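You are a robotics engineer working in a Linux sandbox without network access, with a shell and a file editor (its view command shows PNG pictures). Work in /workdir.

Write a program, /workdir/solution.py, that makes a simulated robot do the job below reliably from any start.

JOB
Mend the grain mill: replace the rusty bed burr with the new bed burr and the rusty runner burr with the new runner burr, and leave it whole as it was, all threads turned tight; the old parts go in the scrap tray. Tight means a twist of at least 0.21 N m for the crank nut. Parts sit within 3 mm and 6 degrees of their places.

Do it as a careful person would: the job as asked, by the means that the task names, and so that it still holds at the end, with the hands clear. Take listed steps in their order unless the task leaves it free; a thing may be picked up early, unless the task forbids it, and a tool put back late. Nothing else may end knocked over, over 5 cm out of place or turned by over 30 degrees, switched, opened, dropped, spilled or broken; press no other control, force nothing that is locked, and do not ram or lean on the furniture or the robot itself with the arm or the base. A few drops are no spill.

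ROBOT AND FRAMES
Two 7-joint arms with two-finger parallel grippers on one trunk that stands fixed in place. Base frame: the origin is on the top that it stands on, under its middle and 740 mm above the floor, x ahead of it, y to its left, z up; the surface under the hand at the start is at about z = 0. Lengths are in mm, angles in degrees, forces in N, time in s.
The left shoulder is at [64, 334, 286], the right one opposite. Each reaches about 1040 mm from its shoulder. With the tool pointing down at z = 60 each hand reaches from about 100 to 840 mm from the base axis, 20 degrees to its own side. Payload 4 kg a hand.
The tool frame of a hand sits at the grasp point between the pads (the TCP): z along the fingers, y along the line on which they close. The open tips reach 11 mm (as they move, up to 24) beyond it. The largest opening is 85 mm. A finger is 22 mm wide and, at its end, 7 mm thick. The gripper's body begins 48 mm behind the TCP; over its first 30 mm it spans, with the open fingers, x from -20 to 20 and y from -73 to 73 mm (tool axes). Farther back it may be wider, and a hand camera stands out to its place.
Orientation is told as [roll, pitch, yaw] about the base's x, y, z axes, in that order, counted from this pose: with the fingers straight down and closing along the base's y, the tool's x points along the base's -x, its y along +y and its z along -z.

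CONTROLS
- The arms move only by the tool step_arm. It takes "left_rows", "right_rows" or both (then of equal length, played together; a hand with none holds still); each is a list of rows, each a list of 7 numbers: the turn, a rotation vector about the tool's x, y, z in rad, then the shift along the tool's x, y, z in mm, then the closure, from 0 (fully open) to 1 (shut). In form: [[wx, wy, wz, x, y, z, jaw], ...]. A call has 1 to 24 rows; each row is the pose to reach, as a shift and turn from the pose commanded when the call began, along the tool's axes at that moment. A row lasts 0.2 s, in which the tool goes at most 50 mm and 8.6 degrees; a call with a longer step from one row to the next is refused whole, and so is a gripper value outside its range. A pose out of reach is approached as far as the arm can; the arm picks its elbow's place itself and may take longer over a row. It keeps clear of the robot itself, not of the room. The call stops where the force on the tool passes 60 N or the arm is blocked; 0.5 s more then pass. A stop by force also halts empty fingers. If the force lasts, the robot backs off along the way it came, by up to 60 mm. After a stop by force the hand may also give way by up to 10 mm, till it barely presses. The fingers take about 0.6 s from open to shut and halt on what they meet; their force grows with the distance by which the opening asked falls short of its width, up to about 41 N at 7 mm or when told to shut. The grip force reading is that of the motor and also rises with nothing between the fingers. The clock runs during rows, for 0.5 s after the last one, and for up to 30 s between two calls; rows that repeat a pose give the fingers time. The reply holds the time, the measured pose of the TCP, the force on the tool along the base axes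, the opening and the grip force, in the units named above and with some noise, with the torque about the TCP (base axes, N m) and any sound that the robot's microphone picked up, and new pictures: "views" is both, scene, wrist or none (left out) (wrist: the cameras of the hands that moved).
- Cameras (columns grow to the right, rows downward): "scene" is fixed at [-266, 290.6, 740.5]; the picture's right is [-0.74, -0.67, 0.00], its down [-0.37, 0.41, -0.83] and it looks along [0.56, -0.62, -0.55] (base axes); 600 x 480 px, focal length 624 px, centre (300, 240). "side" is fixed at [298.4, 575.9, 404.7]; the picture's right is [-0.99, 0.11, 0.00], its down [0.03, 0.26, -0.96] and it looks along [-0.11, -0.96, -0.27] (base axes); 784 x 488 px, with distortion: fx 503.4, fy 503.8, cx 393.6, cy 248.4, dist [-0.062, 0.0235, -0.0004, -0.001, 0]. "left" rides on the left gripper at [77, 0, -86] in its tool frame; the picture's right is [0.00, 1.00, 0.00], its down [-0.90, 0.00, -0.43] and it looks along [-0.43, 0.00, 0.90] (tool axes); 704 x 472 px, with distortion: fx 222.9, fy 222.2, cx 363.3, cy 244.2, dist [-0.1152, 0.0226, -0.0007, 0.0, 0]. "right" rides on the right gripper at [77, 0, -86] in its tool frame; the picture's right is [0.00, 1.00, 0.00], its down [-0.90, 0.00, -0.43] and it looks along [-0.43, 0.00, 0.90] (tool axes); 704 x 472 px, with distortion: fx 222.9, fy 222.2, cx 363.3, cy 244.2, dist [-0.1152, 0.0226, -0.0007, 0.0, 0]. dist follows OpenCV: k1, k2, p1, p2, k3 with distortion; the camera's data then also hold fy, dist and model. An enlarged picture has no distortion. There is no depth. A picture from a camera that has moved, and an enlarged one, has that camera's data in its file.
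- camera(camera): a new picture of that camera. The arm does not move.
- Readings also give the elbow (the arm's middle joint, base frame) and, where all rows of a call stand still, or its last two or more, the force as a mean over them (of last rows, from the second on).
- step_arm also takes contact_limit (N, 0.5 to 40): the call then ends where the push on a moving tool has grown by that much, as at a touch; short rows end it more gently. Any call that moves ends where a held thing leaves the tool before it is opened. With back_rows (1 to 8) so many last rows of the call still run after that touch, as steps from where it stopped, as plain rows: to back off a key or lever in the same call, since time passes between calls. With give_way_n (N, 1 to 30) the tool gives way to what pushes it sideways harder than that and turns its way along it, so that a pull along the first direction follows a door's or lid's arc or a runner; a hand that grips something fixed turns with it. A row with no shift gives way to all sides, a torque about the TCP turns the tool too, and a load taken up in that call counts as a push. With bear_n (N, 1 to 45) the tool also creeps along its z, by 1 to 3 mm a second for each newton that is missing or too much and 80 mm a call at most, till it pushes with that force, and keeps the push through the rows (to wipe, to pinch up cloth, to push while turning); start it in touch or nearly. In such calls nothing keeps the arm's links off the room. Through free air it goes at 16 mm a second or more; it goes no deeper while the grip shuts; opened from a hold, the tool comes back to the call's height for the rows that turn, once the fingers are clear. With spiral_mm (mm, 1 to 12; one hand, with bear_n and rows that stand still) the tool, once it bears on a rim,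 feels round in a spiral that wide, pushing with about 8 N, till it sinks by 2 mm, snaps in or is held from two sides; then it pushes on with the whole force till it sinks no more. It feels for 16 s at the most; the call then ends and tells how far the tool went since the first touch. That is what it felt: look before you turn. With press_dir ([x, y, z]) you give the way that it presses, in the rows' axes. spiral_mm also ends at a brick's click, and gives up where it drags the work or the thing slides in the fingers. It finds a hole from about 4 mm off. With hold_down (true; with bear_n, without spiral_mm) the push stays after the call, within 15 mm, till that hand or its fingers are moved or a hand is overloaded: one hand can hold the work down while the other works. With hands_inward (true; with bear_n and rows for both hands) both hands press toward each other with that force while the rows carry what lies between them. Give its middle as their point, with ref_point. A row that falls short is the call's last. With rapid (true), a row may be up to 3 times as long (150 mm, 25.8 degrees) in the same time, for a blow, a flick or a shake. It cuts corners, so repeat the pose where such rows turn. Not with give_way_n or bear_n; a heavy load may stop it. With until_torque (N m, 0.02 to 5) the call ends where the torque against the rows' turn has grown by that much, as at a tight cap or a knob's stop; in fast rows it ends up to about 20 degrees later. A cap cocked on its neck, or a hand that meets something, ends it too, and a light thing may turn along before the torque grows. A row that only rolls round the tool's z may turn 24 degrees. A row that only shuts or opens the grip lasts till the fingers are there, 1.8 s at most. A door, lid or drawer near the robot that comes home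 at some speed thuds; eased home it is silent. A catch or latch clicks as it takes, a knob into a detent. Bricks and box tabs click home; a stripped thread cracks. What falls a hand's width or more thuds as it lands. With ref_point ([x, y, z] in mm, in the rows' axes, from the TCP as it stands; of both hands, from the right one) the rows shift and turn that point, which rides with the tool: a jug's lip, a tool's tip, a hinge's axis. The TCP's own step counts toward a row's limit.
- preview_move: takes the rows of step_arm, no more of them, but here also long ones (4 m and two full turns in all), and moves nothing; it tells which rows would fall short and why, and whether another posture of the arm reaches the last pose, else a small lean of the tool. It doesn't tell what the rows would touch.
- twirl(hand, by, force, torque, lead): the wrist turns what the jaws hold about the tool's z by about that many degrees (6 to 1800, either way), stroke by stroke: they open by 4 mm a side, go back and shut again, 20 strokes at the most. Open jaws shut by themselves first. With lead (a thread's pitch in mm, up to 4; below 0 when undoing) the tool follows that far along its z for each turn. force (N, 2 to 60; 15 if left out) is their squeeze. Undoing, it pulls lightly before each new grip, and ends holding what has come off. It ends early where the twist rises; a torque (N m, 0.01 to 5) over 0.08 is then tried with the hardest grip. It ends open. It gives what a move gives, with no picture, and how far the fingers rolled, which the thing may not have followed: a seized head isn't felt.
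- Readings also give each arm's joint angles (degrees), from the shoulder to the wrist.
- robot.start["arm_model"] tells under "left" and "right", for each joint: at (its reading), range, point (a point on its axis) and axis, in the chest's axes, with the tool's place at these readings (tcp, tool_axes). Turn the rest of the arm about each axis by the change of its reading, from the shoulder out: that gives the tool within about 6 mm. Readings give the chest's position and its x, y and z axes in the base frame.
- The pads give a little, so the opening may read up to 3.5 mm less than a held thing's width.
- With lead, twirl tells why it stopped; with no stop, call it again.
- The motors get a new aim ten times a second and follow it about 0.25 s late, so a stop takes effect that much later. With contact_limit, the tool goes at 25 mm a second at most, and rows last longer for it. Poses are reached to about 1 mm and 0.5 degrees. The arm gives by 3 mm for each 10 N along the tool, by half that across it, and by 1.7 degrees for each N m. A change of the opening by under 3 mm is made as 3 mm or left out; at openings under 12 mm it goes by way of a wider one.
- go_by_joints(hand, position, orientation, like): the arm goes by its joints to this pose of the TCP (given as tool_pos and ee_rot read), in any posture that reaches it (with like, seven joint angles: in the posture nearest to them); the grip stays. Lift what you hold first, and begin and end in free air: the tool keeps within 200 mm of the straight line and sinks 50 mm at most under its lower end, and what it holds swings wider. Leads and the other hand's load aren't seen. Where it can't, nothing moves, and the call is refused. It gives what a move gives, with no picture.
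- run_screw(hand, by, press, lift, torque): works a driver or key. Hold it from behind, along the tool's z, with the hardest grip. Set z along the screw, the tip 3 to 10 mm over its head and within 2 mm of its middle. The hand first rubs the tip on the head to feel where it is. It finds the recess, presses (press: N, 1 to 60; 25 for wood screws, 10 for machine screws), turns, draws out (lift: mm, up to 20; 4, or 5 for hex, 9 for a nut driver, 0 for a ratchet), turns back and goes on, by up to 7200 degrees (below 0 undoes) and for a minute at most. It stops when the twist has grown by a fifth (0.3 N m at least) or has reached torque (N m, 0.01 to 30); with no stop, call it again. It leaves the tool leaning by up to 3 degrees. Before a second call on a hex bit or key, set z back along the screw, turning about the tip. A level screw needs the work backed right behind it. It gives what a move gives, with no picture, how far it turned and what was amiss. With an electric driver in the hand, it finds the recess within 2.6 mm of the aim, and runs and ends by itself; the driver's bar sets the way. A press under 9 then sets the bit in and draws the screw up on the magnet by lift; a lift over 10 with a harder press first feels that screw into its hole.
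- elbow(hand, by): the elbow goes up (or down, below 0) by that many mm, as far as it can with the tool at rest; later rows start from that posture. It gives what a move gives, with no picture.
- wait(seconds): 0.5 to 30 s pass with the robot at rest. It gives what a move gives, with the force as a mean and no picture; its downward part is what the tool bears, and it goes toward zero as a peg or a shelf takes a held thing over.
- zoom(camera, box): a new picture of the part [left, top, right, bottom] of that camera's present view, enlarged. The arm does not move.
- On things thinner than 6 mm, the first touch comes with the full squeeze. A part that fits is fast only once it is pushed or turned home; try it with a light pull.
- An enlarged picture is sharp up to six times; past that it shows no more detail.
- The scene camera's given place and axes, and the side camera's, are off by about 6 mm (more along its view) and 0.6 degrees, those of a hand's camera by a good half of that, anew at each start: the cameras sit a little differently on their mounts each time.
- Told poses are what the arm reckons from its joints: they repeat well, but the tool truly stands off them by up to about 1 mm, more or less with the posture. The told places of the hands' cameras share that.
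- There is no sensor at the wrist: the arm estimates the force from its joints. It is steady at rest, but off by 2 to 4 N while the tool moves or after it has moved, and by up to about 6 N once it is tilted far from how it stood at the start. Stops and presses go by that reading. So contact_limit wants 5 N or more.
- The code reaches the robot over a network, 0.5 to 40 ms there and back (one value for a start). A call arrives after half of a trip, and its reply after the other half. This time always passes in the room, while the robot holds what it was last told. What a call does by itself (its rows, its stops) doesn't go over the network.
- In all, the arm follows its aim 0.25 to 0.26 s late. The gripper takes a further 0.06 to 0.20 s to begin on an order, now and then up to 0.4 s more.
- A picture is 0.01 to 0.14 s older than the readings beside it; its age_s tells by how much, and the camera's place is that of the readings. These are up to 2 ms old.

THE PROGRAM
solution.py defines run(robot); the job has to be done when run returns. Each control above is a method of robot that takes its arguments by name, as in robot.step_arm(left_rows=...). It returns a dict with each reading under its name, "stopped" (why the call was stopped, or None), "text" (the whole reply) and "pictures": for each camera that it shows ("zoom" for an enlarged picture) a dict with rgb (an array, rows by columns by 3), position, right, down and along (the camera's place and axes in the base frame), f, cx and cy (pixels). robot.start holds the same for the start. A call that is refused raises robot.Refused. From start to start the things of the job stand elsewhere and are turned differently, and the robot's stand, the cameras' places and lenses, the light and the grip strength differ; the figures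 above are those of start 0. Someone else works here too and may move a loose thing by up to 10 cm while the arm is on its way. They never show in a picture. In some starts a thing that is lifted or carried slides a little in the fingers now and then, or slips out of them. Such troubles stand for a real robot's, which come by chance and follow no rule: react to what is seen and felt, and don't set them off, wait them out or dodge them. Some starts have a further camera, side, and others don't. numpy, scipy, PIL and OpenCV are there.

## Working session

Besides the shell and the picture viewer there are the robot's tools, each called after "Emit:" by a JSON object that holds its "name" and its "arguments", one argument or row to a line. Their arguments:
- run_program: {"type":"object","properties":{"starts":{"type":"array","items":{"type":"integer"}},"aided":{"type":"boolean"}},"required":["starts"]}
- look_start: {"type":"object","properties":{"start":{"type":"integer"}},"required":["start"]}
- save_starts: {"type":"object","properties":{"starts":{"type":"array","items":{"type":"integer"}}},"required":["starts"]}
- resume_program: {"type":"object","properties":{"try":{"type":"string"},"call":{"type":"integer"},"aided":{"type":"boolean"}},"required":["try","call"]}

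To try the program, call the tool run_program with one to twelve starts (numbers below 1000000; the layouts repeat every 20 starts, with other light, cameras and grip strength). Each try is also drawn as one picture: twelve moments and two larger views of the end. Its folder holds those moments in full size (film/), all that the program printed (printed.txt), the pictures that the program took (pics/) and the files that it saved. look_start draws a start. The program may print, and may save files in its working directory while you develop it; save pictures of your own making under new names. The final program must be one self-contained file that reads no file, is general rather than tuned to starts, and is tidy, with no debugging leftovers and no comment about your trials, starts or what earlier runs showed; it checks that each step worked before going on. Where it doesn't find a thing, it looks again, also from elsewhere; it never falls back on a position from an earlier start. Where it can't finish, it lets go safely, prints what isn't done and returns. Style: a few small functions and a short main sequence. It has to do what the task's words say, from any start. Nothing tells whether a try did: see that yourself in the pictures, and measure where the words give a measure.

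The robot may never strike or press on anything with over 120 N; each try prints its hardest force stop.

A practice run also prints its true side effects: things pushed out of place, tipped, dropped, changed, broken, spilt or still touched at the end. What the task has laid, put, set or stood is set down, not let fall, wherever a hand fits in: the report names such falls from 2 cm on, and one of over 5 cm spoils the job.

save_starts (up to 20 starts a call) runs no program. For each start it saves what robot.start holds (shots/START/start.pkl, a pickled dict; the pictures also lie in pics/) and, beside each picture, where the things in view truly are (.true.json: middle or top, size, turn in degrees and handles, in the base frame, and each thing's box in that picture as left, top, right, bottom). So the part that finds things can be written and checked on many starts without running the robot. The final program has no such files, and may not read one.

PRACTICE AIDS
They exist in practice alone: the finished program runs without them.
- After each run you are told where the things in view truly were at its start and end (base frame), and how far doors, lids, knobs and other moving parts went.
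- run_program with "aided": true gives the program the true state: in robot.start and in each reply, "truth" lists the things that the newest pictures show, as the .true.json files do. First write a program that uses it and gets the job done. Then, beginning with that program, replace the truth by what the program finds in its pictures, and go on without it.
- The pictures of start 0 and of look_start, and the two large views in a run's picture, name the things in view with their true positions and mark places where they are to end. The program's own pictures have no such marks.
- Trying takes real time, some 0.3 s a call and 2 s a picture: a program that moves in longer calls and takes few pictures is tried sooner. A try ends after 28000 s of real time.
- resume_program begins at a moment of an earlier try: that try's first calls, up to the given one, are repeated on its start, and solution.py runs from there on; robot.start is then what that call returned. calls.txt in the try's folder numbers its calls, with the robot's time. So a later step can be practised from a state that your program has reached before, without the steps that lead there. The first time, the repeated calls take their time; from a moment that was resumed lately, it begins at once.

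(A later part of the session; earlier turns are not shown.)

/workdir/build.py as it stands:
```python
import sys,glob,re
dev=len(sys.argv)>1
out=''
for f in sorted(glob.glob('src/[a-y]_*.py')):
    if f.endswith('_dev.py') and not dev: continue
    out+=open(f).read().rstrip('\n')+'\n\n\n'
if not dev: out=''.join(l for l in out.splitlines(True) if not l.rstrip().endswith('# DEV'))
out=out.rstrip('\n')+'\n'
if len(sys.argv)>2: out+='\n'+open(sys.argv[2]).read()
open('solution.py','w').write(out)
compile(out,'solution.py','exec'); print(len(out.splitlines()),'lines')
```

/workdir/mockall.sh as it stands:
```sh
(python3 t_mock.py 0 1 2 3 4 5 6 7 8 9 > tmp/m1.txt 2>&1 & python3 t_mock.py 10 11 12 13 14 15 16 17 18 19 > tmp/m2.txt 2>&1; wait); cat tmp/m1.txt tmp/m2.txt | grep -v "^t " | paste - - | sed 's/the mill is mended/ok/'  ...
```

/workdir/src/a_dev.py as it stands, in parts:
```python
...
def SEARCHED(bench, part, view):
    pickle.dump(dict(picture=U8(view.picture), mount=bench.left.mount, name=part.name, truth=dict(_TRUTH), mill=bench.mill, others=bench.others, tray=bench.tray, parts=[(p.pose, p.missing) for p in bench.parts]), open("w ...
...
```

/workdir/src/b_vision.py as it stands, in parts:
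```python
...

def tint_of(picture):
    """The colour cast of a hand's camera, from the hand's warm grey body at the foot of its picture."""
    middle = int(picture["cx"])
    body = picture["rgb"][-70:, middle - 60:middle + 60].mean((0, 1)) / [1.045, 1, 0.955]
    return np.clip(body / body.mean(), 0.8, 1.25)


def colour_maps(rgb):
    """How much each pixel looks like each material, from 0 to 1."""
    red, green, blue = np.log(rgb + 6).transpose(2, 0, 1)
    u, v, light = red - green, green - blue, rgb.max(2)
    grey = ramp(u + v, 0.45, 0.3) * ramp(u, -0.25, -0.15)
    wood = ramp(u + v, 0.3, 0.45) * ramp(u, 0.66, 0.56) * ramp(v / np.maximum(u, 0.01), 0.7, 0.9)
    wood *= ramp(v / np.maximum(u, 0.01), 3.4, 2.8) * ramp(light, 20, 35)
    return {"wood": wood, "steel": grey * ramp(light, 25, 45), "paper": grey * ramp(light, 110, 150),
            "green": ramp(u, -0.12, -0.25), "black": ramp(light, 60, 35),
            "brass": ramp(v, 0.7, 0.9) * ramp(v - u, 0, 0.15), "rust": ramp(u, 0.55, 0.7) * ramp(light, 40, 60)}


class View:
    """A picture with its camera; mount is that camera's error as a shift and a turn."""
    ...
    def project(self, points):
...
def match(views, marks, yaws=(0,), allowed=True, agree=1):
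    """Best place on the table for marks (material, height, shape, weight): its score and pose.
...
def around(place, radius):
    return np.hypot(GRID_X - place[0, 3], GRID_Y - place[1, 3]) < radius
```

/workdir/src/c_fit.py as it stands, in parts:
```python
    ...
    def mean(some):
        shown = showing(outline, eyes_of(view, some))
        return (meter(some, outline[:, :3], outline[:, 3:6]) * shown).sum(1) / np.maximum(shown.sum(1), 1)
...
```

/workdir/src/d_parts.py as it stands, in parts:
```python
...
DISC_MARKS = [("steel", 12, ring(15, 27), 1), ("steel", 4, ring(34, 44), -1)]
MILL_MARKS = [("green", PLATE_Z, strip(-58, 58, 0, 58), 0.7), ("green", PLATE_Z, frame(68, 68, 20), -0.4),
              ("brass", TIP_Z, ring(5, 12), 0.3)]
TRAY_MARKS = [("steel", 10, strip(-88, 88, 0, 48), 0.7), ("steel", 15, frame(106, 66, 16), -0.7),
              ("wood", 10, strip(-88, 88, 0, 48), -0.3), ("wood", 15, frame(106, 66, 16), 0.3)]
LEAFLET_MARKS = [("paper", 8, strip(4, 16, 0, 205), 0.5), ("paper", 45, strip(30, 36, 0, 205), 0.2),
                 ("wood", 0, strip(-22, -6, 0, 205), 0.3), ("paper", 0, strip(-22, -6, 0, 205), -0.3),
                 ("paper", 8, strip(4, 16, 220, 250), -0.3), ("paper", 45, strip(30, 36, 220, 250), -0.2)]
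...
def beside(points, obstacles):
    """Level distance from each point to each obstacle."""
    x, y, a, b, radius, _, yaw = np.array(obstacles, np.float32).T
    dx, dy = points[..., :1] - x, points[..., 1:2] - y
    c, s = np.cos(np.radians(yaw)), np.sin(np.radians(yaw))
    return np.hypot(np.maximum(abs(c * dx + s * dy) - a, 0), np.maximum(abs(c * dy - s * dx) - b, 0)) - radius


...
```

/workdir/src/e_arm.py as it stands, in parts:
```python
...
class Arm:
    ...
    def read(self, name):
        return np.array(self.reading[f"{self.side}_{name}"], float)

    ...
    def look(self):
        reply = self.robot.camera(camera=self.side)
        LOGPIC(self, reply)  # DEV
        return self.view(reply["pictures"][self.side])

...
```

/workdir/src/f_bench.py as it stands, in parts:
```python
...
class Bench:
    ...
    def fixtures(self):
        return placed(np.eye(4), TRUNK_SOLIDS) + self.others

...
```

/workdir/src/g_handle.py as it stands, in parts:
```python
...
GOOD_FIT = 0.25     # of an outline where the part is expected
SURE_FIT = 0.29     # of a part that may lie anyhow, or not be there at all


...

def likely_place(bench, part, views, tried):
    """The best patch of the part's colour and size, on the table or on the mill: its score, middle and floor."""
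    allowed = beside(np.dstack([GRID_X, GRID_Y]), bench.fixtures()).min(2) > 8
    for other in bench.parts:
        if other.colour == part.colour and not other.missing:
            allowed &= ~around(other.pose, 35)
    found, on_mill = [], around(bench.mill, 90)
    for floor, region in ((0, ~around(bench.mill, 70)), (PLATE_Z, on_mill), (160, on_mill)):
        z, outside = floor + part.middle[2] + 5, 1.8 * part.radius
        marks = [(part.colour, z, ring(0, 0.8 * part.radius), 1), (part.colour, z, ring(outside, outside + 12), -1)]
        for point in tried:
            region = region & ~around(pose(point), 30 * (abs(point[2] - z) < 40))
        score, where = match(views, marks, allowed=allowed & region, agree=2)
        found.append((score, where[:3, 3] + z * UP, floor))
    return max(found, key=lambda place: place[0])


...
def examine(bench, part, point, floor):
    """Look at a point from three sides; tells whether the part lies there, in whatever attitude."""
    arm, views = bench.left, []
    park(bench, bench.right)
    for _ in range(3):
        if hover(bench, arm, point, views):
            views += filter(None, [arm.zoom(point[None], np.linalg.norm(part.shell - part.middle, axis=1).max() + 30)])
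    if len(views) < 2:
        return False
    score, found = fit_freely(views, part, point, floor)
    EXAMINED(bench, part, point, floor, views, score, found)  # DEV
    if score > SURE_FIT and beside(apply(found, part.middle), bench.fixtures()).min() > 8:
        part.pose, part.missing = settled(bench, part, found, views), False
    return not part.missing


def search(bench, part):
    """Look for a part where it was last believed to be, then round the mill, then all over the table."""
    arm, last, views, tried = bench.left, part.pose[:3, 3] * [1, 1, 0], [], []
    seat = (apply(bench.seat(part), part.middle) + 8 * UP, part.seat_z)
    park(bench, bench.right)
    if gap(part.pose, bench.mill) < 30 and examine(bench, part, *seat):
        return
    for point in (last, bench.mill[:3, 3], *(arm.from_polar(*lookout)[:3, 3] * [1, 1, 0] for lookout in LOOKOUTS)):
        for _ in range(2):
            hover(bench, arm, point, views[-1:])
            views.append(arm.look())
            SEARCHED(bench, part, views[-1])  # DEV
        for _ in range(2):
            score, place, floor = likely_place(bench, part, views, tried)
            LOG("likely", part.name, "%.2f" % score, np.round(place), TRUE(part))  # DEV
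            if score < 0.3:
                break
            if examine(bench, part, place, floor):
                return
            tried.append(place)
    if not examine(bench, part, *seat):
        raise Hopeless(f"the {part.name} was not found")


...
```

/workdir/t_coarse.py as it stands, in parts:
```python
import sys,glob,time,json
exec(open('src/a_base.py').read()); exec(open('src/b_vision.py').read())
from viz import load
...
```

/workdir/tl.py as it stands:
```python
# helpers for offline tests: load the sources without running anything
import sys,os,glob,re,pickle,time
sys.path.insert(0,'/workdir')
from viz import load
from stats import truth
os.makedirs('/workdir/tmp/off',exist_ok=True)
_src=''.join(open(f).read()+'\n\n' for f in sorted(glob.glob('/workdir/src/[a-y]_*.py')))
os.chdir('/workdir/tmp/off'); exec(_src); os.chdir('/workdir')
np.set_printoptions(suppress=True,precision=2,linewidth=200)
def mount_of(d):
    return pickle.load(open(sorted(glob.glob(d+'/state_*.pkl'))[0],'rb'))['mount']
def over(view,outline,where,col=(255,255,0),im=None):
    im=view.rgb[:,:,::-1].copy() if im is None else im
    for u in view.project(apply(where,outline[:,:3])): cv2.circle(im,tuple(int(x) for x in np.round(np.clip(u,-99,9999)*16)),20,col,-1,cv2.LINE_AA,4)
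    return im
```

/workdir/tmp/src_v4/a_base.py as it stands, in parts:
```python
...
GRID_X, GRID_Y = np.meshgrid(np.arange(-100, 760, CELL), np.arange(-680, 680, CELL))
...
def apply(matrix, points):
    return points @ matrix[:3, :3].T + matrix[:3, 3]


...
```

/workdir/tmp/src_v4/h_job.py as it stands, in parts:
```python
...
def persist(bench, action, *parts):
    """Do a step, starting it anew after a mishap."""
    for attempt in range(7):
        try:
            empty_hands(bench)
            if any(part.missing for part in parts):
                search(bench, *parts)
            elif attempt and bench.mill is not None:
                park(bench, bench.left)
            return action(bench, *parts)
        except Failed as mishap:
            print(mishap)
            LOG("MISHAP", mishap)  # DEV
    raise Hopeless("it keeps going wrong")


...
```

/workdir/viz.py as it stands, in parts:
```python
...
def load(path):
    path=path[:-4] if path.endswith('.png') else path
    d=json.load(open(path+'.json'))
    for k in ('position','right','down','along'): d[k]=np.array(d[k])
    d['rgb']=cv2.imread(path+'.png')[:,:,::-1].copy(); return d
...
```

```bash
cd /workdir; python3 - <<'EOF'
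import re
s=open('src/b_vision.py').read()
a=s.index('def tint_of'); b=s.index('def colour_maps')
s=s[:a]+'''def tint_of(picture):
    """The colour cast of a camera, from the table's wood, which is the commonest warm colour in its picture."""
    pixels = np.log(picture["rgb"].reshape(-1, 3) + 6.0)
    warm = pixels[(pixels[:, 0] - pixels[:, 2] > 0.4) & (pixels[:, 0] > 4)]
    cast = np.median(warm - warm[:, 1:2], 0) - [0.365, 0, -0.5] if len(warm) > len(pixels) / 10 else np.zeros(3)
    return np.exp(np.clip(cast - cast.mean(), -0.2, 0.2))


'''+s[b:]
open('src/b_vision.py','w').write(s)
EOF
cat > t_cast3.py <<'EOF'
from tl import *
for d in sorted(glob.glob('runs/01[24]_start*')):
    fs=sorted(glob.glob(d+'/pics/*_left.png'))
    if len(fs)<6: continue
    ims=[cv2.imread(f)[:,:,::-1] for f in fs[:7]]; t=tint_of(dict(rgb=ims[0])); out=[]
    for tt in (np.ones(3),t):
        W=[]
        for im in ims:
            rgb=(im/tt).astype(np.float32); r,g,b=np.log(rgb+6).transpose(2,0,1); u,v=r-g,g-b
            m=(u+v>.45)&(v>.2)&(u>.02)&(rgb.max(2)>60); M=colour_maps(rgb)
            W.append((np.median(u[m]),np.median(v[m]),M['wood'][m].mean(),M['brass'][m].mean(),M['rust'][m].mean()))
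        out.append(np.median(W,0))
    print(d[-3:],t,*out)
EOF
python3 t_cast3.py
```

```text
102 [1.   0.99 1.01] [0.36 0.53 0.9  0.02 0.  ] [0.35 0.56 0.92 0.02 0.  ]
103 [0.98 1.01 1.01] [0.34 0.52 0.89 0.01 0.  ] [0.36 0.52 0.88 0.01 0.  ]
104 [1.01 0.97 1.02] [0.38 0.54 0.86 0.01 0.  ] [0.35 0.57 0.93 0.02 0.  ]
105 [1.   0.99 1.01] [0.33 0.51 0.87 0.02 0.  ] [0.33 0.53 0.87 0.02 0.  ]
106 [1.   0.94 1.06] [0.39 0.52 0.86 0.02 0.  ] [0.34 0.62 0.91 0.04 0.  ]
107 [0.96 0.99 1.05] [0.33 0.52 0.91 0.01 0.  ] [0.35 0.56 0.96 0.01 0.  ]
108 [0.99 0.97 1.04] [0.37 0.52 0.89 0.02 0.  ] [0.35 0.58 0.94 0.02 0.  ]
109 [1.   0.97 1.03] [0.38 0.52 0.86 0.01 0.  ] [0.34 0.57 0.96 0.02 0.  ]
111 [1.   0.99 1.01] [0.38 0.55 0.86 0.01 0.  ] [0.37 0.56 0.9  0.01 0.  ]
112 [0.98 1.   1.02] [0.35 0.5  0.87 0.01 0.  ] [0.37 0.51 0.86 0.01 0.  ]
113 [1.01 0.98 1.01] [0.39 0.52 0.89 0.02 0.  ] [0.35 0.55 0.94 0.02 0.  ]
117 [1.   1.01 0.99] [0.35 0.54 0.92 0.02 0.  ] [0.36 0.52 0.9  0.02 0.  ]
202 [1.   0.97 1.03] [0.38 0.5  0.83 0.02 0.  ] [0.35 0.56 0.91 0.02 0.  ]
203 [1. 1. 1.] [0.37 0.54 0.89 0.02 0.  ] [0.37 0.53 0.88 0.01 0.  ]
204 [0.95 0.98 1.07] [0.32 0.48 0.89 0.01 0.  ] [0.35 0.55 0.93 0.01 0.  ]
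205 [0.96 0.97 1.08] [0.33 0.47 0.84 0.01 0.  ] [0.33 0.56 0.92 0.02 0.  ]
206 [0.94 0.98 1.08] [0.3  0.46 0.83 0.02 0.  ] [0.33 0.52 0.93 0.02 0.  ]
208 [0.97 0.96 1.08] [0.36 0.51 0.85 0.01 0.  ] [0.35 0.61 0.92 0.02 0.  ]
209 [0.91 1.03 1.07] [0.23 0.48 0.82 0.01 0.  ] [0.35 0.5  0.89 0.02 0.  ]
212 [0.97 0.98 1.05] [0.36 0.55 0.91 0.02 0.  ] [0.36 0.6  0.96 0.02 0.  ]
214 [0.99 0.99 1.01] [0.35 0.52 0.89 0.02 0.  ] [0.35 0.54 0.89 0.02 0.  ]
217 [0.99 0.97 1.04] [0.38 0.53 0.84 0.01 0.  ] [0.35 0.6  0.91 0.02 0.  ]
218 [0.95 0.98 1.08] [0.34 0.49 0.87 0.01 0.  ] [0.36 0.57 0.93 0.01 0.  ]
220 [1.   0.99 1.01] [0.32 0.53 0.89 0.02 0.  ] [0.31 0.54 0.91 0.02 0.  ]
```

```bash
cd /workdir; sed -i 's/- \[0.365, 0, -0.5\] if/- [0.36, 0, -0.48] if/' src/b_vision.py; cat viz.py | head -30; ls runs/014_start209/pics | head -24; grep -n "mill \|tray \|leaflet\|discs\|other" runs/014_start209/log.txt | head
```

```text
import json, cv2, numpy as np
from lib0 import proj
def load(path):
    path=path[:-4] if path.endswith('.png') else path
    d=json.load(open(path+'.json'))
    for k in ('position','right','down','along'): d[k]=np.array(d[k])
    d['rgb']=cv2.imread(path+'.png')[:,:,::-1].copy(); return d
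def circ(c,r,n=48):
    a=np.linspace(0,2*np.pi,n); return np.array(c)+np.stack([r*np.cos(a),r*np.sin(a),0*a],1)
def rect(c,a,b,yaw=0):
    t=np.radians(yaw);R=np.array([[np.cos(t),-np.sin(t),0],[np.sin(t),np.cos(t),0],[0,0,1]])
    return np.array(c)+np.array([[a,b,0],[-a,b,0],[-a,-b,0],[a,-b,0],[a,b,0]])@R.T/2
def draw(pic,curves,s=1,col=(0,255,255)):
    im=cv2.resize(pic['rgb'][:,:,::-1],None,fx=s,fy=s,interpolation=cv2.INTER_CUBIC)
    for c in curves:
        uv=(proj(pic,c)+0.5)*s-0.5
        cv2.polylines(im,[np.round(uv*16).astype(np.int32)],False,col,1,cv2.LINE_AA,4)
    return im
000_left.json
000_left.png
000_right.json
000_right.png
000_scene.json
000_scene.png
000_side.json
000_side.png
005_left.json
005_left.png
007_left.json
007_left.png
008_zoom.json
008_zoom.png
011_left.json
011_left.png
012_zoom.json
012_zoom.png
014_left.json
014_left.png
015_zoom.json
015_zoom.png
017_left.json
017_left.png
3:mill 0.83 (240.0 -85.0 0.0 y0.0 l0.0)
22:tray 0.92 (280.0 -370.0 0.0 y90.0 l0.0)
23:leaflet 0.81 (365.0 -75.0 0.0 y0.0 l0.0)
24:discs 0.97 0.96 (295.0 77.5 0.0 y0.0 l0.0) (160.0 250.0 0.0 y0.0 l0.0)
33:other [ 711. -608.    0.    0.   86.  110.    0.]
34:other [372. 205.   0.   0.  20.  60.   0.]
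35:other [404. 408.   0.   0.  68. 110.   0.]
197:tray again 0.55 steel 0.85 (283.9 -369.4 0.0 y90.1 l0.0)
228:tray again 0.75 steel 0.91 (284.1 -369.2 0.0 y89.7 l0.0)
245:preview 14 left hand would fall short: row 11, 12, 13, 14 (row 11: joint 6, 7 at its end (1 is at the shoulder); short by 18.0 mm and 59.0 degrees; another posture of the arm reaches the last pose)
```

```bash
cd /workdir; cat > t_cast4.py <<'EOF'
from tl import *
for d in sorted(glob.glob('runs/014_start*')):
    fs=sorted(glob.glob(d+'/pics/*_left.png'))[:7]; fr=glob.glob(d+'/pics/000_right.png')
    L=[load(f) for f in fs]; R=load(fr[0]); m=mount_of(d); out=[]
    for use in (0,1):
        tl_,tr=(tint_of(L[0]),tint_of(R)) if use else (1,1)
        V=[View({**R,'rgb':(R['rgb']/tr).astype(np.float32)})]+[View({**p,'rgb':(p['rgb']/tl_).astype(np.float32)},m) for p in L]
        a=match(V[:3],MILL_MARKS,range(-45,45,9),agree=2)[0]; t=match(V,TRAY_MARKS,range(0,180,10),agree=2)[0]; l=match(V,LEAFLET_MARKS,range(-30,31,3),agree=2)[0]
        f=match(V,DISC_MARKS,agree=3); s=match(V,DISC_MARKS,allowed=~around(f[1],50),agree=3); th=match(V,DISC_MARKS,allowed=~around(f[1],50)&~around(s[1],50),agree=3)
        out.append('mill %.2f tray %.2f leaf %.2f discs %.2f %.2f (%.2f)'%(a,t,l,f[0],s[0],th[0]))
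    print(d[-3:],' | '.join(out),flush=True)
EOF
python3 t_cast4.py
```

```text
202 mill 0.81 tray 0.99 leaf 0.89 discs 0.99 0.94 (0.65) | mill 0.83 tray 0.99 leaf 0.89 discs 0.99 0.94 (0.65)
203 mill 0.82 tray 0.99 leaf 0.87 discs 0.98 0.90 (0.70) | mill 0.82 tray 0.99 leaf 0.87 discs 0.98 0.91 (0.70)
204 mill 0.84 tray 1.00 leaf 0.91 discs 0.99 0.97 (0.67) | mill 0.84 tray 1.00 leaf 0.91 discs 0.99 0.95 (0.65)
205 mill 0.83 tray 0.99 leaf 0.89 discs 0.99 0.88 (0.68) | mill 0.85 tray 1.00 leaf 0.89 discs 0.99 0.86 (0.68)
206 mill 0.78 tray 0.91 leaf 0.85 discs 1.00 0.98 (0.66) | mill 0.80 tray 0.95 leaf 0.85 discs 1.00 0.97 (0.64)
208 mill 0.80 tray 0.94 leaf 0.83 discs 0.99 0.93 (0.69) | mill 0.82 tray 0.95 leaf 0.84 discs 0.98 0.89 (0.68)
209 mill 0.77 tray 0.92 leaf 0.81 discs 0.97 0.96 (0.72) | mill 0.77 tray 0.99 leaf 0.81 discs 0.95 0.95 (0.71)
212 mill 0.85 tray 1.00 leaf 0.89 discs 0.96 0.90 (0.66) | mill 0.85 tray 1.00 leaf 0.89 discs 0.95 0.81 (0.63)
214 mill 0.83 tray 1.00 leaf 0.88 discs 0.98 0.92 (0.72) | mill 0.83 tray 1.00 leaf 0.88 discs 0.98 0.93 (0.72)
Still running in the background as job /tmp/bash_jobs.1000/9230b0b66787 (pid 6561).
```

```bash
cd /workdir; kill -- -$(cat /tmp/bash_jobs.1000/9230b0b66787/pid) 2>/dev/null; python3 - <<'EOF'
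s=open('src/b_vision.py').read()
a=s.index('def tint_of'); b=s.index('def colour_maps')
s=s[:a]+'''def tint_of(picture):
    """A camera's colour cast: half of how far off the table's wood looks, since its sheen varies too."""
    pixels = np.log(picture["rgb"].reshape(-1, 3) + 6.0)
    warm = pixels[(pixels[:, 0] - pixels[:, 2] > 0.4) & (pixels[:, 0] > 4)]
    cast = np.median(warm - warm[:, 1:2], 0) - [0.36, 0, -0.48] if len(warm) > len(pixels) / 10 else np.zeros(3)
    return np.exp(np.clip(cast - cast.mean(), -0.2, 0.2) / 2)


'''+s[b:]
open('src/b_vision.py','w').write(s)
s=open('src/g_handle.py').read()
s=s.replace('''    allowed = beside(np.dstack([GRID_X, GRID_Y]), bench.fixtures()).min(2) > 8
''','''    allowed = (beside(np.dstack([GRID_X, GRID_Y]), bench.fixtures()).min(2) > 8) & around(part.pose, 110 * len(views))
''')
s=s.replace('''            views.append(arm.look())
            SEARCHED''','''            views.append(look_past_hand(arm))
            SEARCHED''')
s=s.replace('''def likely_place(''','''def look_past_hand(arm):
    """A picture that ends at the hand's own fingertips."""
    view = arm.look()
    view.rgb = view.rgb[:int(view.project(apply(arm.tool, np.array([12.0, 0, 12])))[1])]
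    return view


def likely_place(''')
open('src/g_handle.py','w').write(s)
EOF
cat t_mock.py; cat t_mc.py; cat mcsum.sh
```

```text
import sys,os,pickle,glob,time
sys.path.insert(0,'/workdir')
from stats import truth
from viz import load
TR={s:truth(s) for s in range(20)}; ST={s:pickle.load(open(f'shots/{s}/start.pkl','rb')) for s in range(20)}
src=open('solution.py').read(); os.makedirs('tmp/mock',exist_ok=True); os.chdir('tmp/mock')
exec(src)
LOGCALL=lambda *a:None; OVER=lambda *a:None; EXTRA=lambda *a:None; SAVE=lambda *a:None; STAGE=lambda b,a,p:LOG('=====',a.__name__,p.name)
class Mock:
    class Refused(Exception): pass
    def __init__(s,k):
        s.start=dict(ST[k]); s.state={x:tool_pose(s.start[x+'_tool_pos'],180) for x in('left','right')}; s.t=0; s.w={'left':85,'right':85}; s.bench=None; s.calls=0; s.minroom=99; s.maxz=0
    def reply(s,stopped=None):
        r=dict(t=s.t,stopped=stopped,text='')
        for x,T in s.state.items():
            h,t,ro=tool_angles(T); r.update({x+'_tool_pos':T[:3,3].copy(),x+'_ee_rot':[ro,t,h-180],x+'_grip_width':s.w[x],x+'_joint angles':[0]*7,x+'_finger_force':30,x+'_contact_force':[0,0,0],x+'_wrist_torque':[0,0,.5 if s.w[x]<30 else 0]})
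        return r
    def go_by_joints(s,hand,position,orientation,like): s.state[hand]=tool_pose(position,orientation[2]+180); s.t+=4; return s.reply()
    def twirl(s,**k): return s.reply('torque asked')
    def preview_move(s,**k):
        rows=np.array(list(k.values())[0]); R=Rotation.from_rotvec(np.vstack([[0,0,0],rows[:,:3]]))
        if np.degrees((R[:-1].inv()*R[1:]).magnitude()).sum()>720 or np.linalg.norm(np.diff(np.vstack([[0,0,0],rows[:,3:6]]),axis=0),axis=1).sum()>4000: print('preview too long')
        return dict(text='every row is in reach')
    def step_arm(s,**k):
        x='left' if 'left_rows' in k else 'right'; rows=k[x+'_rows']; assert 1<=len(rows)<=24; B=s.state[x]; prev=B; s.calls+=1; arm=getattr(s.bench,x)
        for r in rows:
            D=np.eye(4); D[:3,:3]=Rotation.from_rotvec(r[:3]).as_matrix(); D[:3,3]=r[3:6]; T=B@D; d=np.linalg.inv(prev)@T
            rv=np.degrees(Rotation.from_matrix(d[:3,:3]).as_rotvec()); L=np.linalg.norm(d[:3,3])
            assert L<=50 and (np.linalg.norm(rv)<=8.6 or (np.hypot(*rv[:2])<.1 and abs(rv[2])<=24.001)),(rv,L)
            s.t+=max(.2,L/25 if 'contact_limit' in k else 0,abs(rv[2])/70); prev=T; w=85*(1-r[6])
            if w<s.w[x]-1 or w>s.w[x]: 
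                s.w[x]=w
                for p in s.bench.parts:
                    for h in p.handles:
                        if abs(h.width-10-w)<.1: s.w[x]=h.width-1
            if arm.part and 'contact_limit' in k:
                W=T@arm.hold; floor=arm.part.seat_z+(7.5 if arm.part is s.bench.nut else 0) if s.bench.on_spindle(W) else 0
                if W[2,3]<floor: s.state[x]=shifted(T,(floor-W[2,3])*UP); s.t+=.5; return s.reply('force')
            if arm.reach(T[None])[0]<-2 and s.t>10: LOG('REACH',arm.reach(T[None]),np.round(arm.polar(T))); s.minroom=min(s.minroom,arm.reach(T[None])[0])
        s.state[x]=prev; s.t+=.5; return s.reply()
class V:
    def shows(s,*a): return np.ones(3)
Arm.look=lambda s:V(); Arm.zoom=lambda *a:None
sight=lambda arm,part,guess,span,turn=None:(1,guess)
fit=lambda v,o,g,*a:(1,g)
match=lambda *a,**k:(0,np.eye(4))
def survey(b):
    r=b.left.robot; r.bench=b; T=TR[K]; M=np.array(T['mill hopper']['centre'])*[1,1,0]
    b.right.unfold(*PARKING['right']); b.right.parked=True; b.left.unfold(*LOOKOUTS[0])
    b.mill=pose(M); b.tray=pose(M+[40,-290,0],90); L=T.get('mill leaflet',dict(centre=[500,-100,0],yaw=-90))
    b.others=placed(pose(np.array(L['centre'])*[1,1,0],L['yaw']+90)@pose([-97,0,0]),LEAFLET_SOLIDS)+[(*(M[:2]+[130,280]),0,0,25,60,0),(*(M[:2]+[130,460]),0,0,60,110,0)]
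    for p in b.parts:
        p.yaw=-90; p.pose=b.seat(p)
        if p.name in T and 'new' in p.name: p.pose=pose(np.array(T[p.name]['centre'])*[1,1,0],T[p.name]['yaw'])
    b.bare=(GRID_X<650)&(GRID_X>-60)&(abs(GRID_Y)<600)
for K in [int(a) for a in sys.argv[1:]] or range(20):
    _LOG=open(f'log{K}.txt','w'); t=time.time(); r=Mock(K); print(K,end=' '); run(r); _LOG.close()
    L=open(f'log{K}.txt').read().split('\n'); pl=[(l.split(),n.split()) for l,n in zip(L,L[1:]) if l.startswith('plan')]
    print('    calls',r.calls,'reach',round(r.minroom),'%.0fs'%(time.time()-t),' '.join('%s%s:%s'%(w[1][0]+w[2][0],'R' if 'right' in w else '',n[1][:2] if n[0]=='try' else '-') for w,n in pl), 'travel',min(float(l.split()[2]) for l in L if l.startswith('travel')))
# Monte Carlo of planning after a drop: python3 t_mc.py seed count [kinds]
import sys,copy,random
src=open('t_mock.py').read(); src=src[:src.index('for K in [int')]
src=src.replace("if W[2,3]<floor: s.state[x]=shifted(T,(floor-W[2,3])*UP)","if arm.part.underside(W)<floor: s.state[x]=shifted(T,(floor-arm.part.underside(W))*UP)")
exec(src)
def examine(bench,part,point,floor):
    park(bench,bench.right); R=shifted(part.pose,-part.pose[:3,3]); R=rest(part,R); part.pose=shifted(R,part.pose[:3,3]*[1,1,0]-part.underside(R)*UP); part.missing=False; return True
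rng=random.Random(int(sys.argv[1]))
KINDS={'runner112':('new_runner',dict(pitch=111)),'oldrunner':('old_runner',dict(pitch=111)),'hopper93':('hopper',dict(pitch=93)),'hopper103':('hopper',dict(pitch=103)),'crank82':('crank',None),'crank163':('crank',dict(pitch=-17,roll=180)),'nut90':('nut',dict(pitch=90)),'nut180':('nut',dict(pitch=180)),'bed180':('new_bed',dict(pitch=180)),
 'bed0':('new_bed',{}),'nut0':('nut',{}),'crank0':('crank',{}),'hopper0':('hopper',{}),'runner0':('new_runner',{})}
def rest(part,R):
    h=ConvexHull(part.shell); n=h.equations[:,:3]; k=(R[:3,:3]@n.T)[2].argmin(); a=R[:3,:3]@n[k]; ax=np.cross(a,-UP); M=np.eye(4)
    if np.linalg.norm(ax)>1e-6: M[:3,:3]=Rotation.from_rotvec(ax/np.linalg.norm(ax)*np.arccos(-a[2])).as_matrix()
    return M@R
for it in range(int(sys.argv[2])):
  for kind in sys.argv[3:] or KINDS:
    K=rng.randrange(20); _LOG=open('mc%s.txt'%sys.argv[1],'w'); r=Mock(K); b=Bench(Arm(r,'left'),Arm(r,'right')); survey(b); name,ang=KINDS[kind]; part=getattr(b,name)
    order=[b.nut,b.crank,b.hopper]; late=part in (b.new_bed,b.new_runner,b.old_runner) or rng.random()<.5 or ang=={}
    for p in order:
        if p is part and not late: break
        p.pose=pose([0,0,0]); p.missing=True; p.pose=rng.choice(free_places(b,b.left,p)); p.missing=False
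    if late:
        b.old_runner.pose=b.tray@pose([-40,0,2]); b.old_bed.pose=b.tray@pose([40,0,2]) if part is not b.old_runner else b.old_bed.pose
        for p in [b.new_bed,b.new_runner,b.hopper,b.crank,b.nut]:
            if p is part or part is b.old_runner: break
            p.pose=b.seat(p)
    a=part.pose[:3,3]*[1,1,0]; m=b.mill[:3,3]; part.missing=True
    while True:
        R=pose([0,0,0],rng.uniform(0,360))@rest(part,pose([0,0,0],**(ang if ang is not None else dict(roll=rng.choice([-82,82])))))@pose([0,0,0],rng.uniform(0,360)*(part is not b.crank))
        q=a+(m-a)*rng.random()+np.array([rng.gauss(0,70),rng.gauss(0,70),0]); W=shifted(R,q-part.underside(R)*UP)
        if beside(np.vstack([part.hull(W),apply(W,part.core)]),b.obstacles(part)).min()>1 and q[0]>-40: break
    part.pose,part.missing=W,False; near=beside(part.hull(W),b.obstacles(part)).min(); t=time.time(); r.t=11
    action=scrap if part is b.old_runner else take_off if not late else (lambda b,p:pick_up(b,p,seats(b,p)))
    try: action(b,part); res='ok'
    except (Failed,Hopeless) as e: res='FAIL '+str(e)
    _LOG.close(); L=open('mc%s.txt'%sys.argv[1]).read().split('\n'); pl=[(l.split(),n.split()) for l,n in zip(L,L[1:]) if l.startswith('plan')]
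    print(kind,'K',K,P(W),'mill',np.round(m[:2]),'near %.0f'%near,res,'|',' '.join('%s%s'%('R' if 'right' in w else '',n[1][:2] if n and n[0]=='try' else '-') for w,n in pl),'| room',min([float(l.split()[2]) for l in L if l.startswith('travel')],default=99),'reach',round(r.minroom),'%.0fs'%(time.time()-t),flush=True)
    if res!='ok': pickle.dump((b.mill,b.tray,b.others,[p.pose for p in b.parts],name,K),open('fail_%s_%s_%d.pkl'%(kind,sys.argv[1],it),'wb'))
cat tmp/mc1.txt tmp/mc2.txt | sort -s -k1,1 | sed 's/mill \[[^]]*\]//; s/the [a-z ]* \(is out\|cannot\|does not\)/\1/' | cut -c1-150 | grep -v "ok | [0-9R .-]* | room \(20.0\|1[0-9].0\|99\) reach 99"; cat tmp/mc1.txt tmp/mc2.txt | awk '{n[$1]++; ok[$1]+=/ ok \|/; t[$1]+=$NF} END {for (k in n) printf "%s %d/%d %.0fs; ", k, ok[k], n[k], t[k]/n[k]; print ""}'
```

```bash
cd /workdir; cat tmp/f0.txt tmp/f1.txt | sort | cut -c1-130
```

```text
F 101/e067 new runner   l  0 z  0 R 0.17 | 0.08/l0 0.05/l111 0.08/l2 true l112 err 28.7 18s
F 101/e284 new runner   l  0 z -0 R 0.17 | 0.08/l0 0.05/l111 0.08/l7 true l112 err 25.8 26s
F 101/e294 new runner   l 91 z 29 R 0.14 | 0.06/l91 0.04/l111 0.06/l95 true l112 err 562.7 27s
F 101/e350 new runner   l  0 z  0 R 0.19 | 0.10/l0 0.05/l109 0.09/l12 true l112 err 29.2 20s
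F 101/e448 new runner   l  0 z  0 R 0.15 | 0.07/l0 0.05/l90 0.07/l4 true l112 err 30.0 20s
F 103/e128 crank nut    l 72 z 12 L 0.33 | 0.14/l90 0.10/l90 0.20/l72 true l0 err 2418.7 25s
F 105/e118 crank        l118 z 17 L 0.41 | 0.21/l73 0.22/l120 0.26/l118 true l60 err 29.1 24s
F 106/e078 new bed      l180 z 12 R 0.68 | 0.46/l0 0.47/l180 0.45/l0 true l0 err 73.6 23s
F 106/e088 new bed      l 79 z 28 L 0.13 | -0.02/l91 0.01/l90 0.04/l79 true l0 err 53.9 24s
F 106/e265 new runner   l  0 z -0 R 0.20 | 0.12/l0 0.02/l111 0.13/l1 true l0 err 644.0 26s
F 108/e317 new runner   l100 z 28 L 0.19 | 0.08/l110 0.05/l111 0.10/l100 true l112 err 489.3 28s
F 109/e532 new runner   l109 z 36 L 0.23 | 0.10/l109 0.05/l109 0.13/l109 true l112 err 345.2 28s
F 111/e194 crank        l 82 z 13 L 0.53 | 0.26/l73 0.22/l90 0.35/l82 true l0 err 353.4 38s
F 111/e204 crank        l 70 z161 L 0.22 | 0.03/l90 0.02/l0 0.11/l70 true l0 err 85.0 39s
F 115/e181 crank        l 11 z  2 L 0.19 | 0.07/l0 0.04/l90 0.09/l11 true l82 err 342.9 30s
F 115/e190 crank        l 96 z 95 L 0.41 | 0.19/l90 0.14/l90 0.27/l96 true l82 err 29.1 32s
F 117/e124 crank nut    l 78 z 11 L 0.30 | 0.11/l90 0.12/l90 0.17/l78 true l0 err 2349.1 34s
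F 117/e264 rusty bed    l180 z 12 R 0.61 | 0.42/l0 0.42/l180 0.42/l179 true l0 err 165.6 32s
F 117/e273 rusty bed    l167 z 86 L 0.04 | -0.04/l0 -0.04/l180 -0.03/l167 true l0 err 20.3 31s
F 119/e241 new runner   l 90 z 52 L 0.28 | 0.11/l91 0.10/l110 0.19/l90 true l112 err 211.6 28s
T 101/e058 new runner   l112 z 31 L 0.33 | 0.11/l110 0.08/l0 0.17/l112 true l112 err 1.4 20s
T 101/e212 new runner   l110 z 31 R 0.31 | 0.18/l110 0.07/l0 0.20/l111 true l112 err 1.9 26s
T 101/e258 new runner   l112 z 31 L 0.33 | 0.09/l111 0.08/l0 0.19/l112 true l112 err 0.9 26s
T 101/e439 new runner   l112 z 30 L 0.32 | 0.09/l111 0.07/l0 0.18/l112 true l112 err 1.6 21s
T 103/e158 crank        l  0 z  0 R 0.62 | 0.45/l0 0.22/l163 0.45/l0 true l0 err 2.6 24s
T 103/e187 hopper       l 94 z 39 R 0.46 | 0.34/l94 0.08/l94 0.36/l93 true l93 err 2.1 22s
T 103/e245 rusty runner l109 z 31 R 0.43 | 0.29/l109 0.02/l109 0.29/l108 true l109 err 2.4 26s
T 103/e280 rusty bed    l  0 z  0 R 0.57 | 0.39/l0 0.39/l180 0.40/l0 true l180 err 2.2 25s
T 103/e353 new bed      l180 z 12 R 0.63 | 0.43/l0 0.43/l180 0.44/l179 true l0 err 1.4 17s
T 104/e191 new bed      l180 z 12 R 0.61 | 0.42/l180 0.42/l0 0.42/l178 true l0 err 1.2 18s
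T 104/e241 new runner   l  0 z  0 R 0.45 | 0.35/l0 0.06/l180 0.36/l1 true l0 err 2.0 20s
T 104/e289 hopper       l  0 z  0 R 0.48 | 0.36/l0 0.04/l101 0.37/l0 true l0 err 1.1 22s
T 104/e319 hopper       l  0 z  0 R 0.45 | 0.34/l0 0.05/l180 0.34/l1 true l0 err 1.5 22s
T 105/e153 crank        l 82 z 15 R 0.47 | 0.30/l82 0.18/l90 0.33/l82 true l82 err 0.8 27s
T 105/e221 rusty runner l  0 z  0 R 0.55 | 0.44/l0 -0.01/l111 0.44/l0 true l0 err 3.2 25s
T 105/e290 new bed      l  0 z -0 R 0.60 | 0.41/l0 0.41/l180 0.41/l0 true l0 err 2.3 18s
T 105/e362 hopper       l  0 z  0 R 0.44 | 0.32/l0 0.04/l102 0.30/l1 true l0 err 1.9 25s
T 108/e059 new bed      l180 z 12 R 0.67 | 0.47/l180 0.47/l0 0.46/l178 true l0 err 1.5 21s
T 108/e114 new runner   l109 z 31 R 0.36 | 0.20/l109 0.03/l90 0.20/l109 true l112 err 1.9 20s
T 108/e261 new runner   l109 z 31 R 0.37 | 0.21/l109 0.04/l90 0.20/l109 true l112 err 1.8 22s
T 108/e432 new runner   l111 z 31 R 0.37 | 0.21/l111 0.05/l90 0.20/l109 true l112 err 0.5 28s
T 109/e138 hopper       l  0 z -0 R 0.44 | 0.33/l0 0.04/l101 0.35/l1 true l0 err 1.1 28s
T 109/e186 rusty bed    l180 z 12 R 0.67 | 0.47/l0 0.47/l180 0.49/l0 true l0 err 0.6 25s
T 109/e276 new bed      l180 z 12 R 0.69 | 0.48/l0 0.48/l180 0.49/l179 true l0 err 1.3 16s
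T 109/e373 new runner   l  0 z  0 R 0.45 | 0.35/l0 0.03/l111 0.34/l0 true l0 err 1.7 16s
T 109/e412 new runner   l111 z 31 R 0.41 | 0.24/l111 0.05/l0 0.25/l110 true l112 err 2.1 25s
T 111/e077 new bed      l  0 z  0 R 0.67 | 0.47/l0 0.47/l180 0.46/l0 true l0 err 7.2 26s
T 112/e231 hopper       l102 z 43 R 0.44 | 0.29/l102 0.06/l95 0.30/l102 true l103 err 1.9 29s
T 112/e279 hopper       l  0 z  0 R 0.46 | 0.35/l0 0.03/l95 0.36/l0 true l0 err 2.1 29s
T 112/e321 crank        l 82 z 15 R 0.47 | 0.31/l82 0.26/l90 0.33/l82 true l82 err 4.0 36s
T 112/e351 crank        l  0 z -0 R 0.59 | 0.42/l0 0.22/l164 0.43/l3 true l0 err 2.1 35s
T 112/e402 crank nut    l  0 z  0 R 0.63 | 0.36/l0 0.29/l180 0.35/l4 true l0 err 1.5 33s
T 115/e123 crank nut    l 90 z 15 R 0.55 | 0.35/l90 0.24/l90 0.35/l91 true l90 err 1.3 36s
T 115/e152 crank nut    l  0 z  0 R 0.61 | 0.35/l0 0.29/l180 0.35/l4 true l0 err 1.5 32s
T 115/e306 crank        l  3 z  1 R 0.57 | 0.40/l3 0.22/l164 0.40/l2 true l0 err 2.1 35s
T 115/e339 crank        l 90 z 15 R 0.44 | 0.28/l90 0.21/l90 0.32/l83 true l82 err 3.8 36s
T 115/e443 hopper       l 91 z 38 L 0.46 | 0.27/l94 0.07/l95 0.32/l91 true l93 err 1.5 33s
T 117/e154 crank        l164 z 16 R 0.54 | 0.34/l164 0.28/l3 0.35/l164 true l163 err 1.4 33s
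T 117/e164 crank        l164 z 16 R 0.55 | 0.35/l164 0.28/l0 0.36/l161 true l163 err 1.8 32s
T 117/e194 hopper       l  0 z  0 R 0.47 | 0.35/l0 0.05/l101 0.35/l1 true l0 err 1.2 29s
T 117/e223 rusty runner l  0 z  0 R 0.58 | 0.47/l0 0.07/l109 0.47/l0 true l0 err 5.0 29s
T 119/e189 new bed      l180 z 12 R 0.65 | 0.46/l180 0.45/l0 0.47/l179 true l0 err 1.6 26s
T 119/e250 new runner   l111 z 31 R 0.37 | 0.21/l111 0.04/l110 0.21/l109 true l112 err 1.3 24s
T 203/e188 new bed      l  0 z  0 R 0.62 | 0.43/l0 0.43/l180 0.44/l0 true lNone err nan 20s
T 203/e216 new bed      l180 z 12 R 0.65 | 0.45/l180 0.44/l0 0.45/l179 true lNone err nan 22s
T 204/e196 new bed      l180 z 12 R 0.62 | 0.43/l180 0.43/l0 0.44/l179 true lNone err nan 27s
T 204/e266 new bed      l180 z 12 R 0.67 | 0.47/l180 0.46/l0 0.46/l178 true lNone err nan 23s
T 205/e289 hopper       l  0 z  0 R 0.47 | 0.36/l0 0.04/l95 0.36/l1 true lNone err nan 33s
T 208/e200 new bed      l  0 z -0 R 0.63 | 0.42/l180 0.44/l0 0.43/l0 true lNone err nan 25s
T 208/e231 new bed      l  0 z  0 R 0.66 | 0.46/l0 0.45/l180 0.45/l0 true lNone err nan 24s
T 208/e335 hopper       l  0 z  0 R 0.47 | 0.36/l0 0.05/l101 0.35/l1 true lNone err nan 27s
T 208/e395 crank nut    l  0 z  0 R 0.61 | 0.34/l0 0.28/l180 0.34/l5 true lNone err nan 35s
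T 208/e424 crank nut    l 90 z 15 R 0.58 | 0.38/l90 0.23/l90 0.40/l90 true lNone err nan 31s
T 208/e451 crank nut    l 90 z 15 R 0.50 | 0.31/l90 0.20/l90 0.34/l90 true lNone err nan 38s
T 208/e481 crank nut    l  0 z  0 R 0.61 | 0.27/l180 0.35/l0 0.35/l0 true lNone err nan 33s
```

```bash
cd /workdir; python3 - <<'EOF'
import cv2,numpy as np
ims=[cv2.imread('tmp/ex2/%s.jpg'%k) for k in ('103_e128','117_e124','119_e241','115_e190','105_e118')]
w=max(i.shape[1] for i in ims)
ims=[cv2.copyMakeBorder(i,0,0,0,w-i.shape[1],0) for i in ims]
im=np.vstack(ims); cv2.imwrite('tmp/a.png',cv2.resize(im,None,fx=.7,fy=.7,interpolation=cv2.INTER_AREA))
EOF
```

```text
(no output)
```

View /workdir/tmp/a.png

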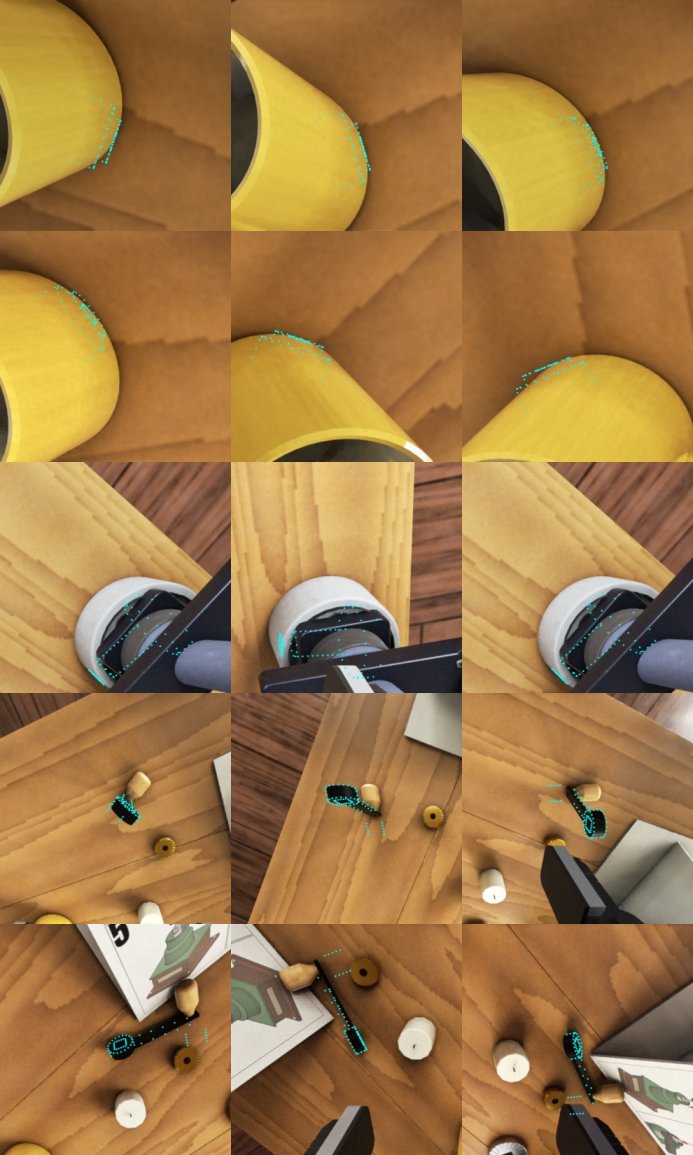

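```bash
cd /workdir; python3 - <<'EOF'
s=open('src/g_handle.py').read()
s=s.replace('''SURE_FIT = 0.29     # of a part that may lie anyhow, or not be there at all
''','''SURE_FIT = 0.36     # of a part that may lie anyhow, or not be there at all
FAINT_FIT = 0.27    # the same for the new runner, whose bright tube shows few edges
''')
s=s.replace('''    if score > SURE_FIT and beside(apply(found, part.middle), bench.fixtures()).min() > 8:
''','''    enough = FAINT_FIT if part is bench.new_runner else SURE_FIT
    if score > enough and beside(apply(found, part.middle), bench.fixtures()).min() > 8:
''')
open('src/g_handle.py','w').write(s)
s=open('src/h_job.py').read()
s=s.replace("for attempt in range(7):","for attempt in range(9):")
open('src/h_job.py','w').write(s)
s=open('t_mock.py').read()
s=s.replace("fit=lambda v,o,g,*a:(1,g)\n","fit=lambda v,o,g,*a:(1,g)\ncheck_hold=lambda arm:True\n")
open('t_mock.py','w').write(s)
EOF
cat tmp/f0.txt tmp/f1.txt | grep " 2[01][0-9]/" | sort | cut -c1-130; ps aux | grep -c t_feat2
```

```text
T 203/e188 new bed      l  0 z  0 R 0.62 | 0.43/l0 0.43/l180 0.44/l0 true lNone err nan 20s
T 203/e216 new bed      l180 z 12 R 0.65 | 0.45/l180 0.44/l0 0.45/l179 true lNone err nan 22s
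T 204/e196 new bed      l180 z 12 R 0.62 | 0.43/l180 0.43/l0 0.44/l179 true lNone err nan 27s
T 204/e266 new bed      l180 z 12 R 0.67 | 0.47/l180 0.46/l0 0.46/l178 true lNone err nan 23s
T 205/e289 hopper       l  0 z  0 R 0.47 | 0.36/l0 0.04/l95 0.36/l1 true lNone err nan 33s
T 208/e200 new bed      l  0 z -0 R 0.63 | 0.42/l180 0.44/l0 0.43/l0 true lNone err nan 25s
T 208/e231 new bed      l  0 z  0 R 0.66 | 0.46/l0 0.45/l180 0.45/l0 true lNone err nan 24s
T 208/e335 hopper       l  0 z  0 R 0.47 | 0.36/l0 0.05/l101 0.35/l1 true lNone err nan 27s
T 208/e395 crank nut    l  0 z  0 R 0.61 | 0.34/l0 0.28/l180 0.34/l5 true lNone err nan 35s
T 208/e424 crank nut    l 90 z 15 R 0.58 | 0.38/l90 0.23/l90 0.40/l90 true lNone err nan 31s
T 208/e451 crank nut    l 90 z 15 R 0.50 | 0.31/l90 0.20/l90 0.34/l90 true lNone err nan 38s
T 208/e481 crank nut    l  0 z  0 R 0.61 | 0.27/l180 0.35/l0 0.35/l0 true lNone err nan 33s
T 208/e513 crank nut    l180 z 15 R 0.59 | 0.40/l180 0.30/l0 0.40/l179 true lNone err nan 30s
T 208/e541 crank nut    l 92 z 14 L 0.58 | 0.29/l90 0.22/l90 0.38/l92 true lNone err nan 33s
3
```

```bash
cd /workdir; sleep 120; cat tmp/f0.txt tmp/f1.txt | grep " 2[01][0-9]/" | sort | cut -c1-130 | tail -12;  python3 build.py dev && timeout 420 sh mockall.sh
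```

```text
T 208/e231 new bed      l  0 z  0 R 0.66 | 0.46/l0 0.45/l180 0.45/l0 true lNone err nan 24s
T 208/e335 hopper       l  0 z  0 R 0.47 | 0.36/l0 0.05/l101 0.35/l1 true lNone err nan 27s
T 208/e395 crank nut    l  0 z  0 R 0.61 | 0.34/l0 0.28/l180 0.34/l5 true lNone err nan 35s
T 208/e424 crank nut    l 90 z 15 R 0.58 | 0.38/l90 0.23/l90 0.40/l90 true lNone err nan 31s
T 208/e451 crank nut    l 90 z 15 R 0.50 | 0.31/l90 0.20/l90 0.34/l90 true lNone err nan 38s
T 208/e481 crank nut    l  0 z  0 R 0.61 | 0.27/l180 0.35/l0 0.35/l0 true lNone err nan 33s
T 208/e513 crank nut    l180 z 15 R 0.59 | 0.40/l180 0.30/l0 0.40/l179 true lNone err nan 30s
T 208/e541 crank nut    l 92 z 14 L 0.58 | 0.29/l90 0.22/l90 0.38/l92 true lNone err nan 33s
T 208/e573 crank nut    l 90 z 12 L 0.46 | 0.20/l90 0.19/l90 0.27/l90 true lNone err nan 23s
T 208/e591 crank nut    l 90 z 15 R 0.43 | 0.25/l90 0.13/l90 0.28/l89 true lNone err nan 23s
T 214/e127 hopper       l  0 z 81 R 0.38 | 0.27/l0 0.05/l101 0.27/l0 true lNone err nan 19s
T 214/e297 new bed      l  0 z -0 R 0.62 | 0.43/l0 0.43/l180 0.41/l0 true lNone err nan 13s
1680 lines
0 ok	    calls 208 reach 99 11s cl:34 hl:34 rr:32 rb:21 nb:20 nr:34 hl:34 cl:34 cn:43 travel 20.0
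1 ok	    calls 221 reach 99 13s cl:35 hl:34 rr:32 rb:21 nb:49 nb:21 nr:34 hl:34 cl:35 cn:43 travel 20.0
2 ok	    calls 223 reach 99 17s cl:34 hl:34 rr:32 rb:21 nb:43 nb:22 nr:33 hl:34 cl:34 cn:43 travel 20.0
3 ok	    calls 222 reach 99 11s cl:34 hl:34 rr:32 rb:20 nb:48 nb:21 nr:31 hl:34 cl:34 cn:43 travel 20.0
4 ok	    calls 210 reach 99 10s cl:36 hl:34 rr:31 rb:20 nb:20 nr:35 hl:34 cl:36 cn:43 travel 20.0
5 ok	    calls 222 reach 99 9s cl:36 hl:33 rr:32 rb:21 nb:43 nb:22 nr:31 hl:33 cl:36 cn:43 travel 20.0
6 ok	    calls 223 reach 99 31s cl:36 hl:33 rr:31 rb:20 nb:23 nb:23 nr:34 hl:33 cl:36 cn:42 travel 10.0
7 ok	    calls 220 reach 99 7s cl:36 hl:34 rr:32 rb:21 nb:45 nb:21 nr:35 hl:34 cl:36 cn:43 travel 20.0
8 ok	    calls 225 reach 99 24s cl:36 hl:34 rr:31 rb:20 nb:42 nb:21 nr:34 hl:34 cl:36 cn:43 travel 20.0
9 ok	    calls 224 reach 99 14s cl:36 hl:34 rr:30 rb:20 nb:48 nb:21 nr:34 hl:34 cl:36 cn:43 travel 20.0
10 ok	    calls 219 reach 99 14s cl:36 hl:34 rr:32 rb:21 nb:33 nb:22 nr:33 hl:34 cl:36 cn:42 travel 20.0
11 ok	    calls 224 reach 99 16s cl:34 hl:34 rr:32 rb:20 nb:26 nb:23 nr:34 hl:34 cl:34 cn:43 travel 20.0
12 ok	    calls 221 reach 99 8s cl:35 hl:34 rr:32 rb:21 nb:50 nb:22 nr:35 hl:34 cl:35 cn:43 travel 20.0
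13 ok	    calls 223 reach 99 12s cl:36 hl:34 rr:31 rb:20 nb:33 nb:23 nr:35 hl:34 cl:36 cn:43 travel 20.0
14 ok	    calls 221 reach 99 11s cl:36 hl:34 rr:31 rb:20 nb:29 nb:21 nr:35 hl:34 cl:36 cn:43 travel 20.0
15 ok	    calls 221 reach 99 10s cl:36 hl:34 rr:32 rb:21 nb:50 nb:21 nr:34 hl:34 cl:36 cn:43 travel 20.0
16 ok	    calls 220 reach 99 9s cl:34 hl:33 rr:32 rb:20 nb:41 nb:23 nr:34 hl:33 cl:34 cn:43 travel 20.0
17 ok	    calls 221 reach 99 6s cl:36 hl:34 rr:32 rb:21 nb:29 nb:22 nr:25 hl:34 cl:36 cn:43 travel 20.0
18 ok	    calls 221 reach 99 8s cl:35 hl:34 rr:32 rb:21 nb:50 nb:21 nr:35 hl:34 cl:36 cn:43 travel 20.0
19 ok	    calls 224 reach 99 10s cl:36 hl:34 rr:31 rb:20 nb:34 nb:23 nr:30 hl:34 cl:36 cn:43 travel 20.0
```

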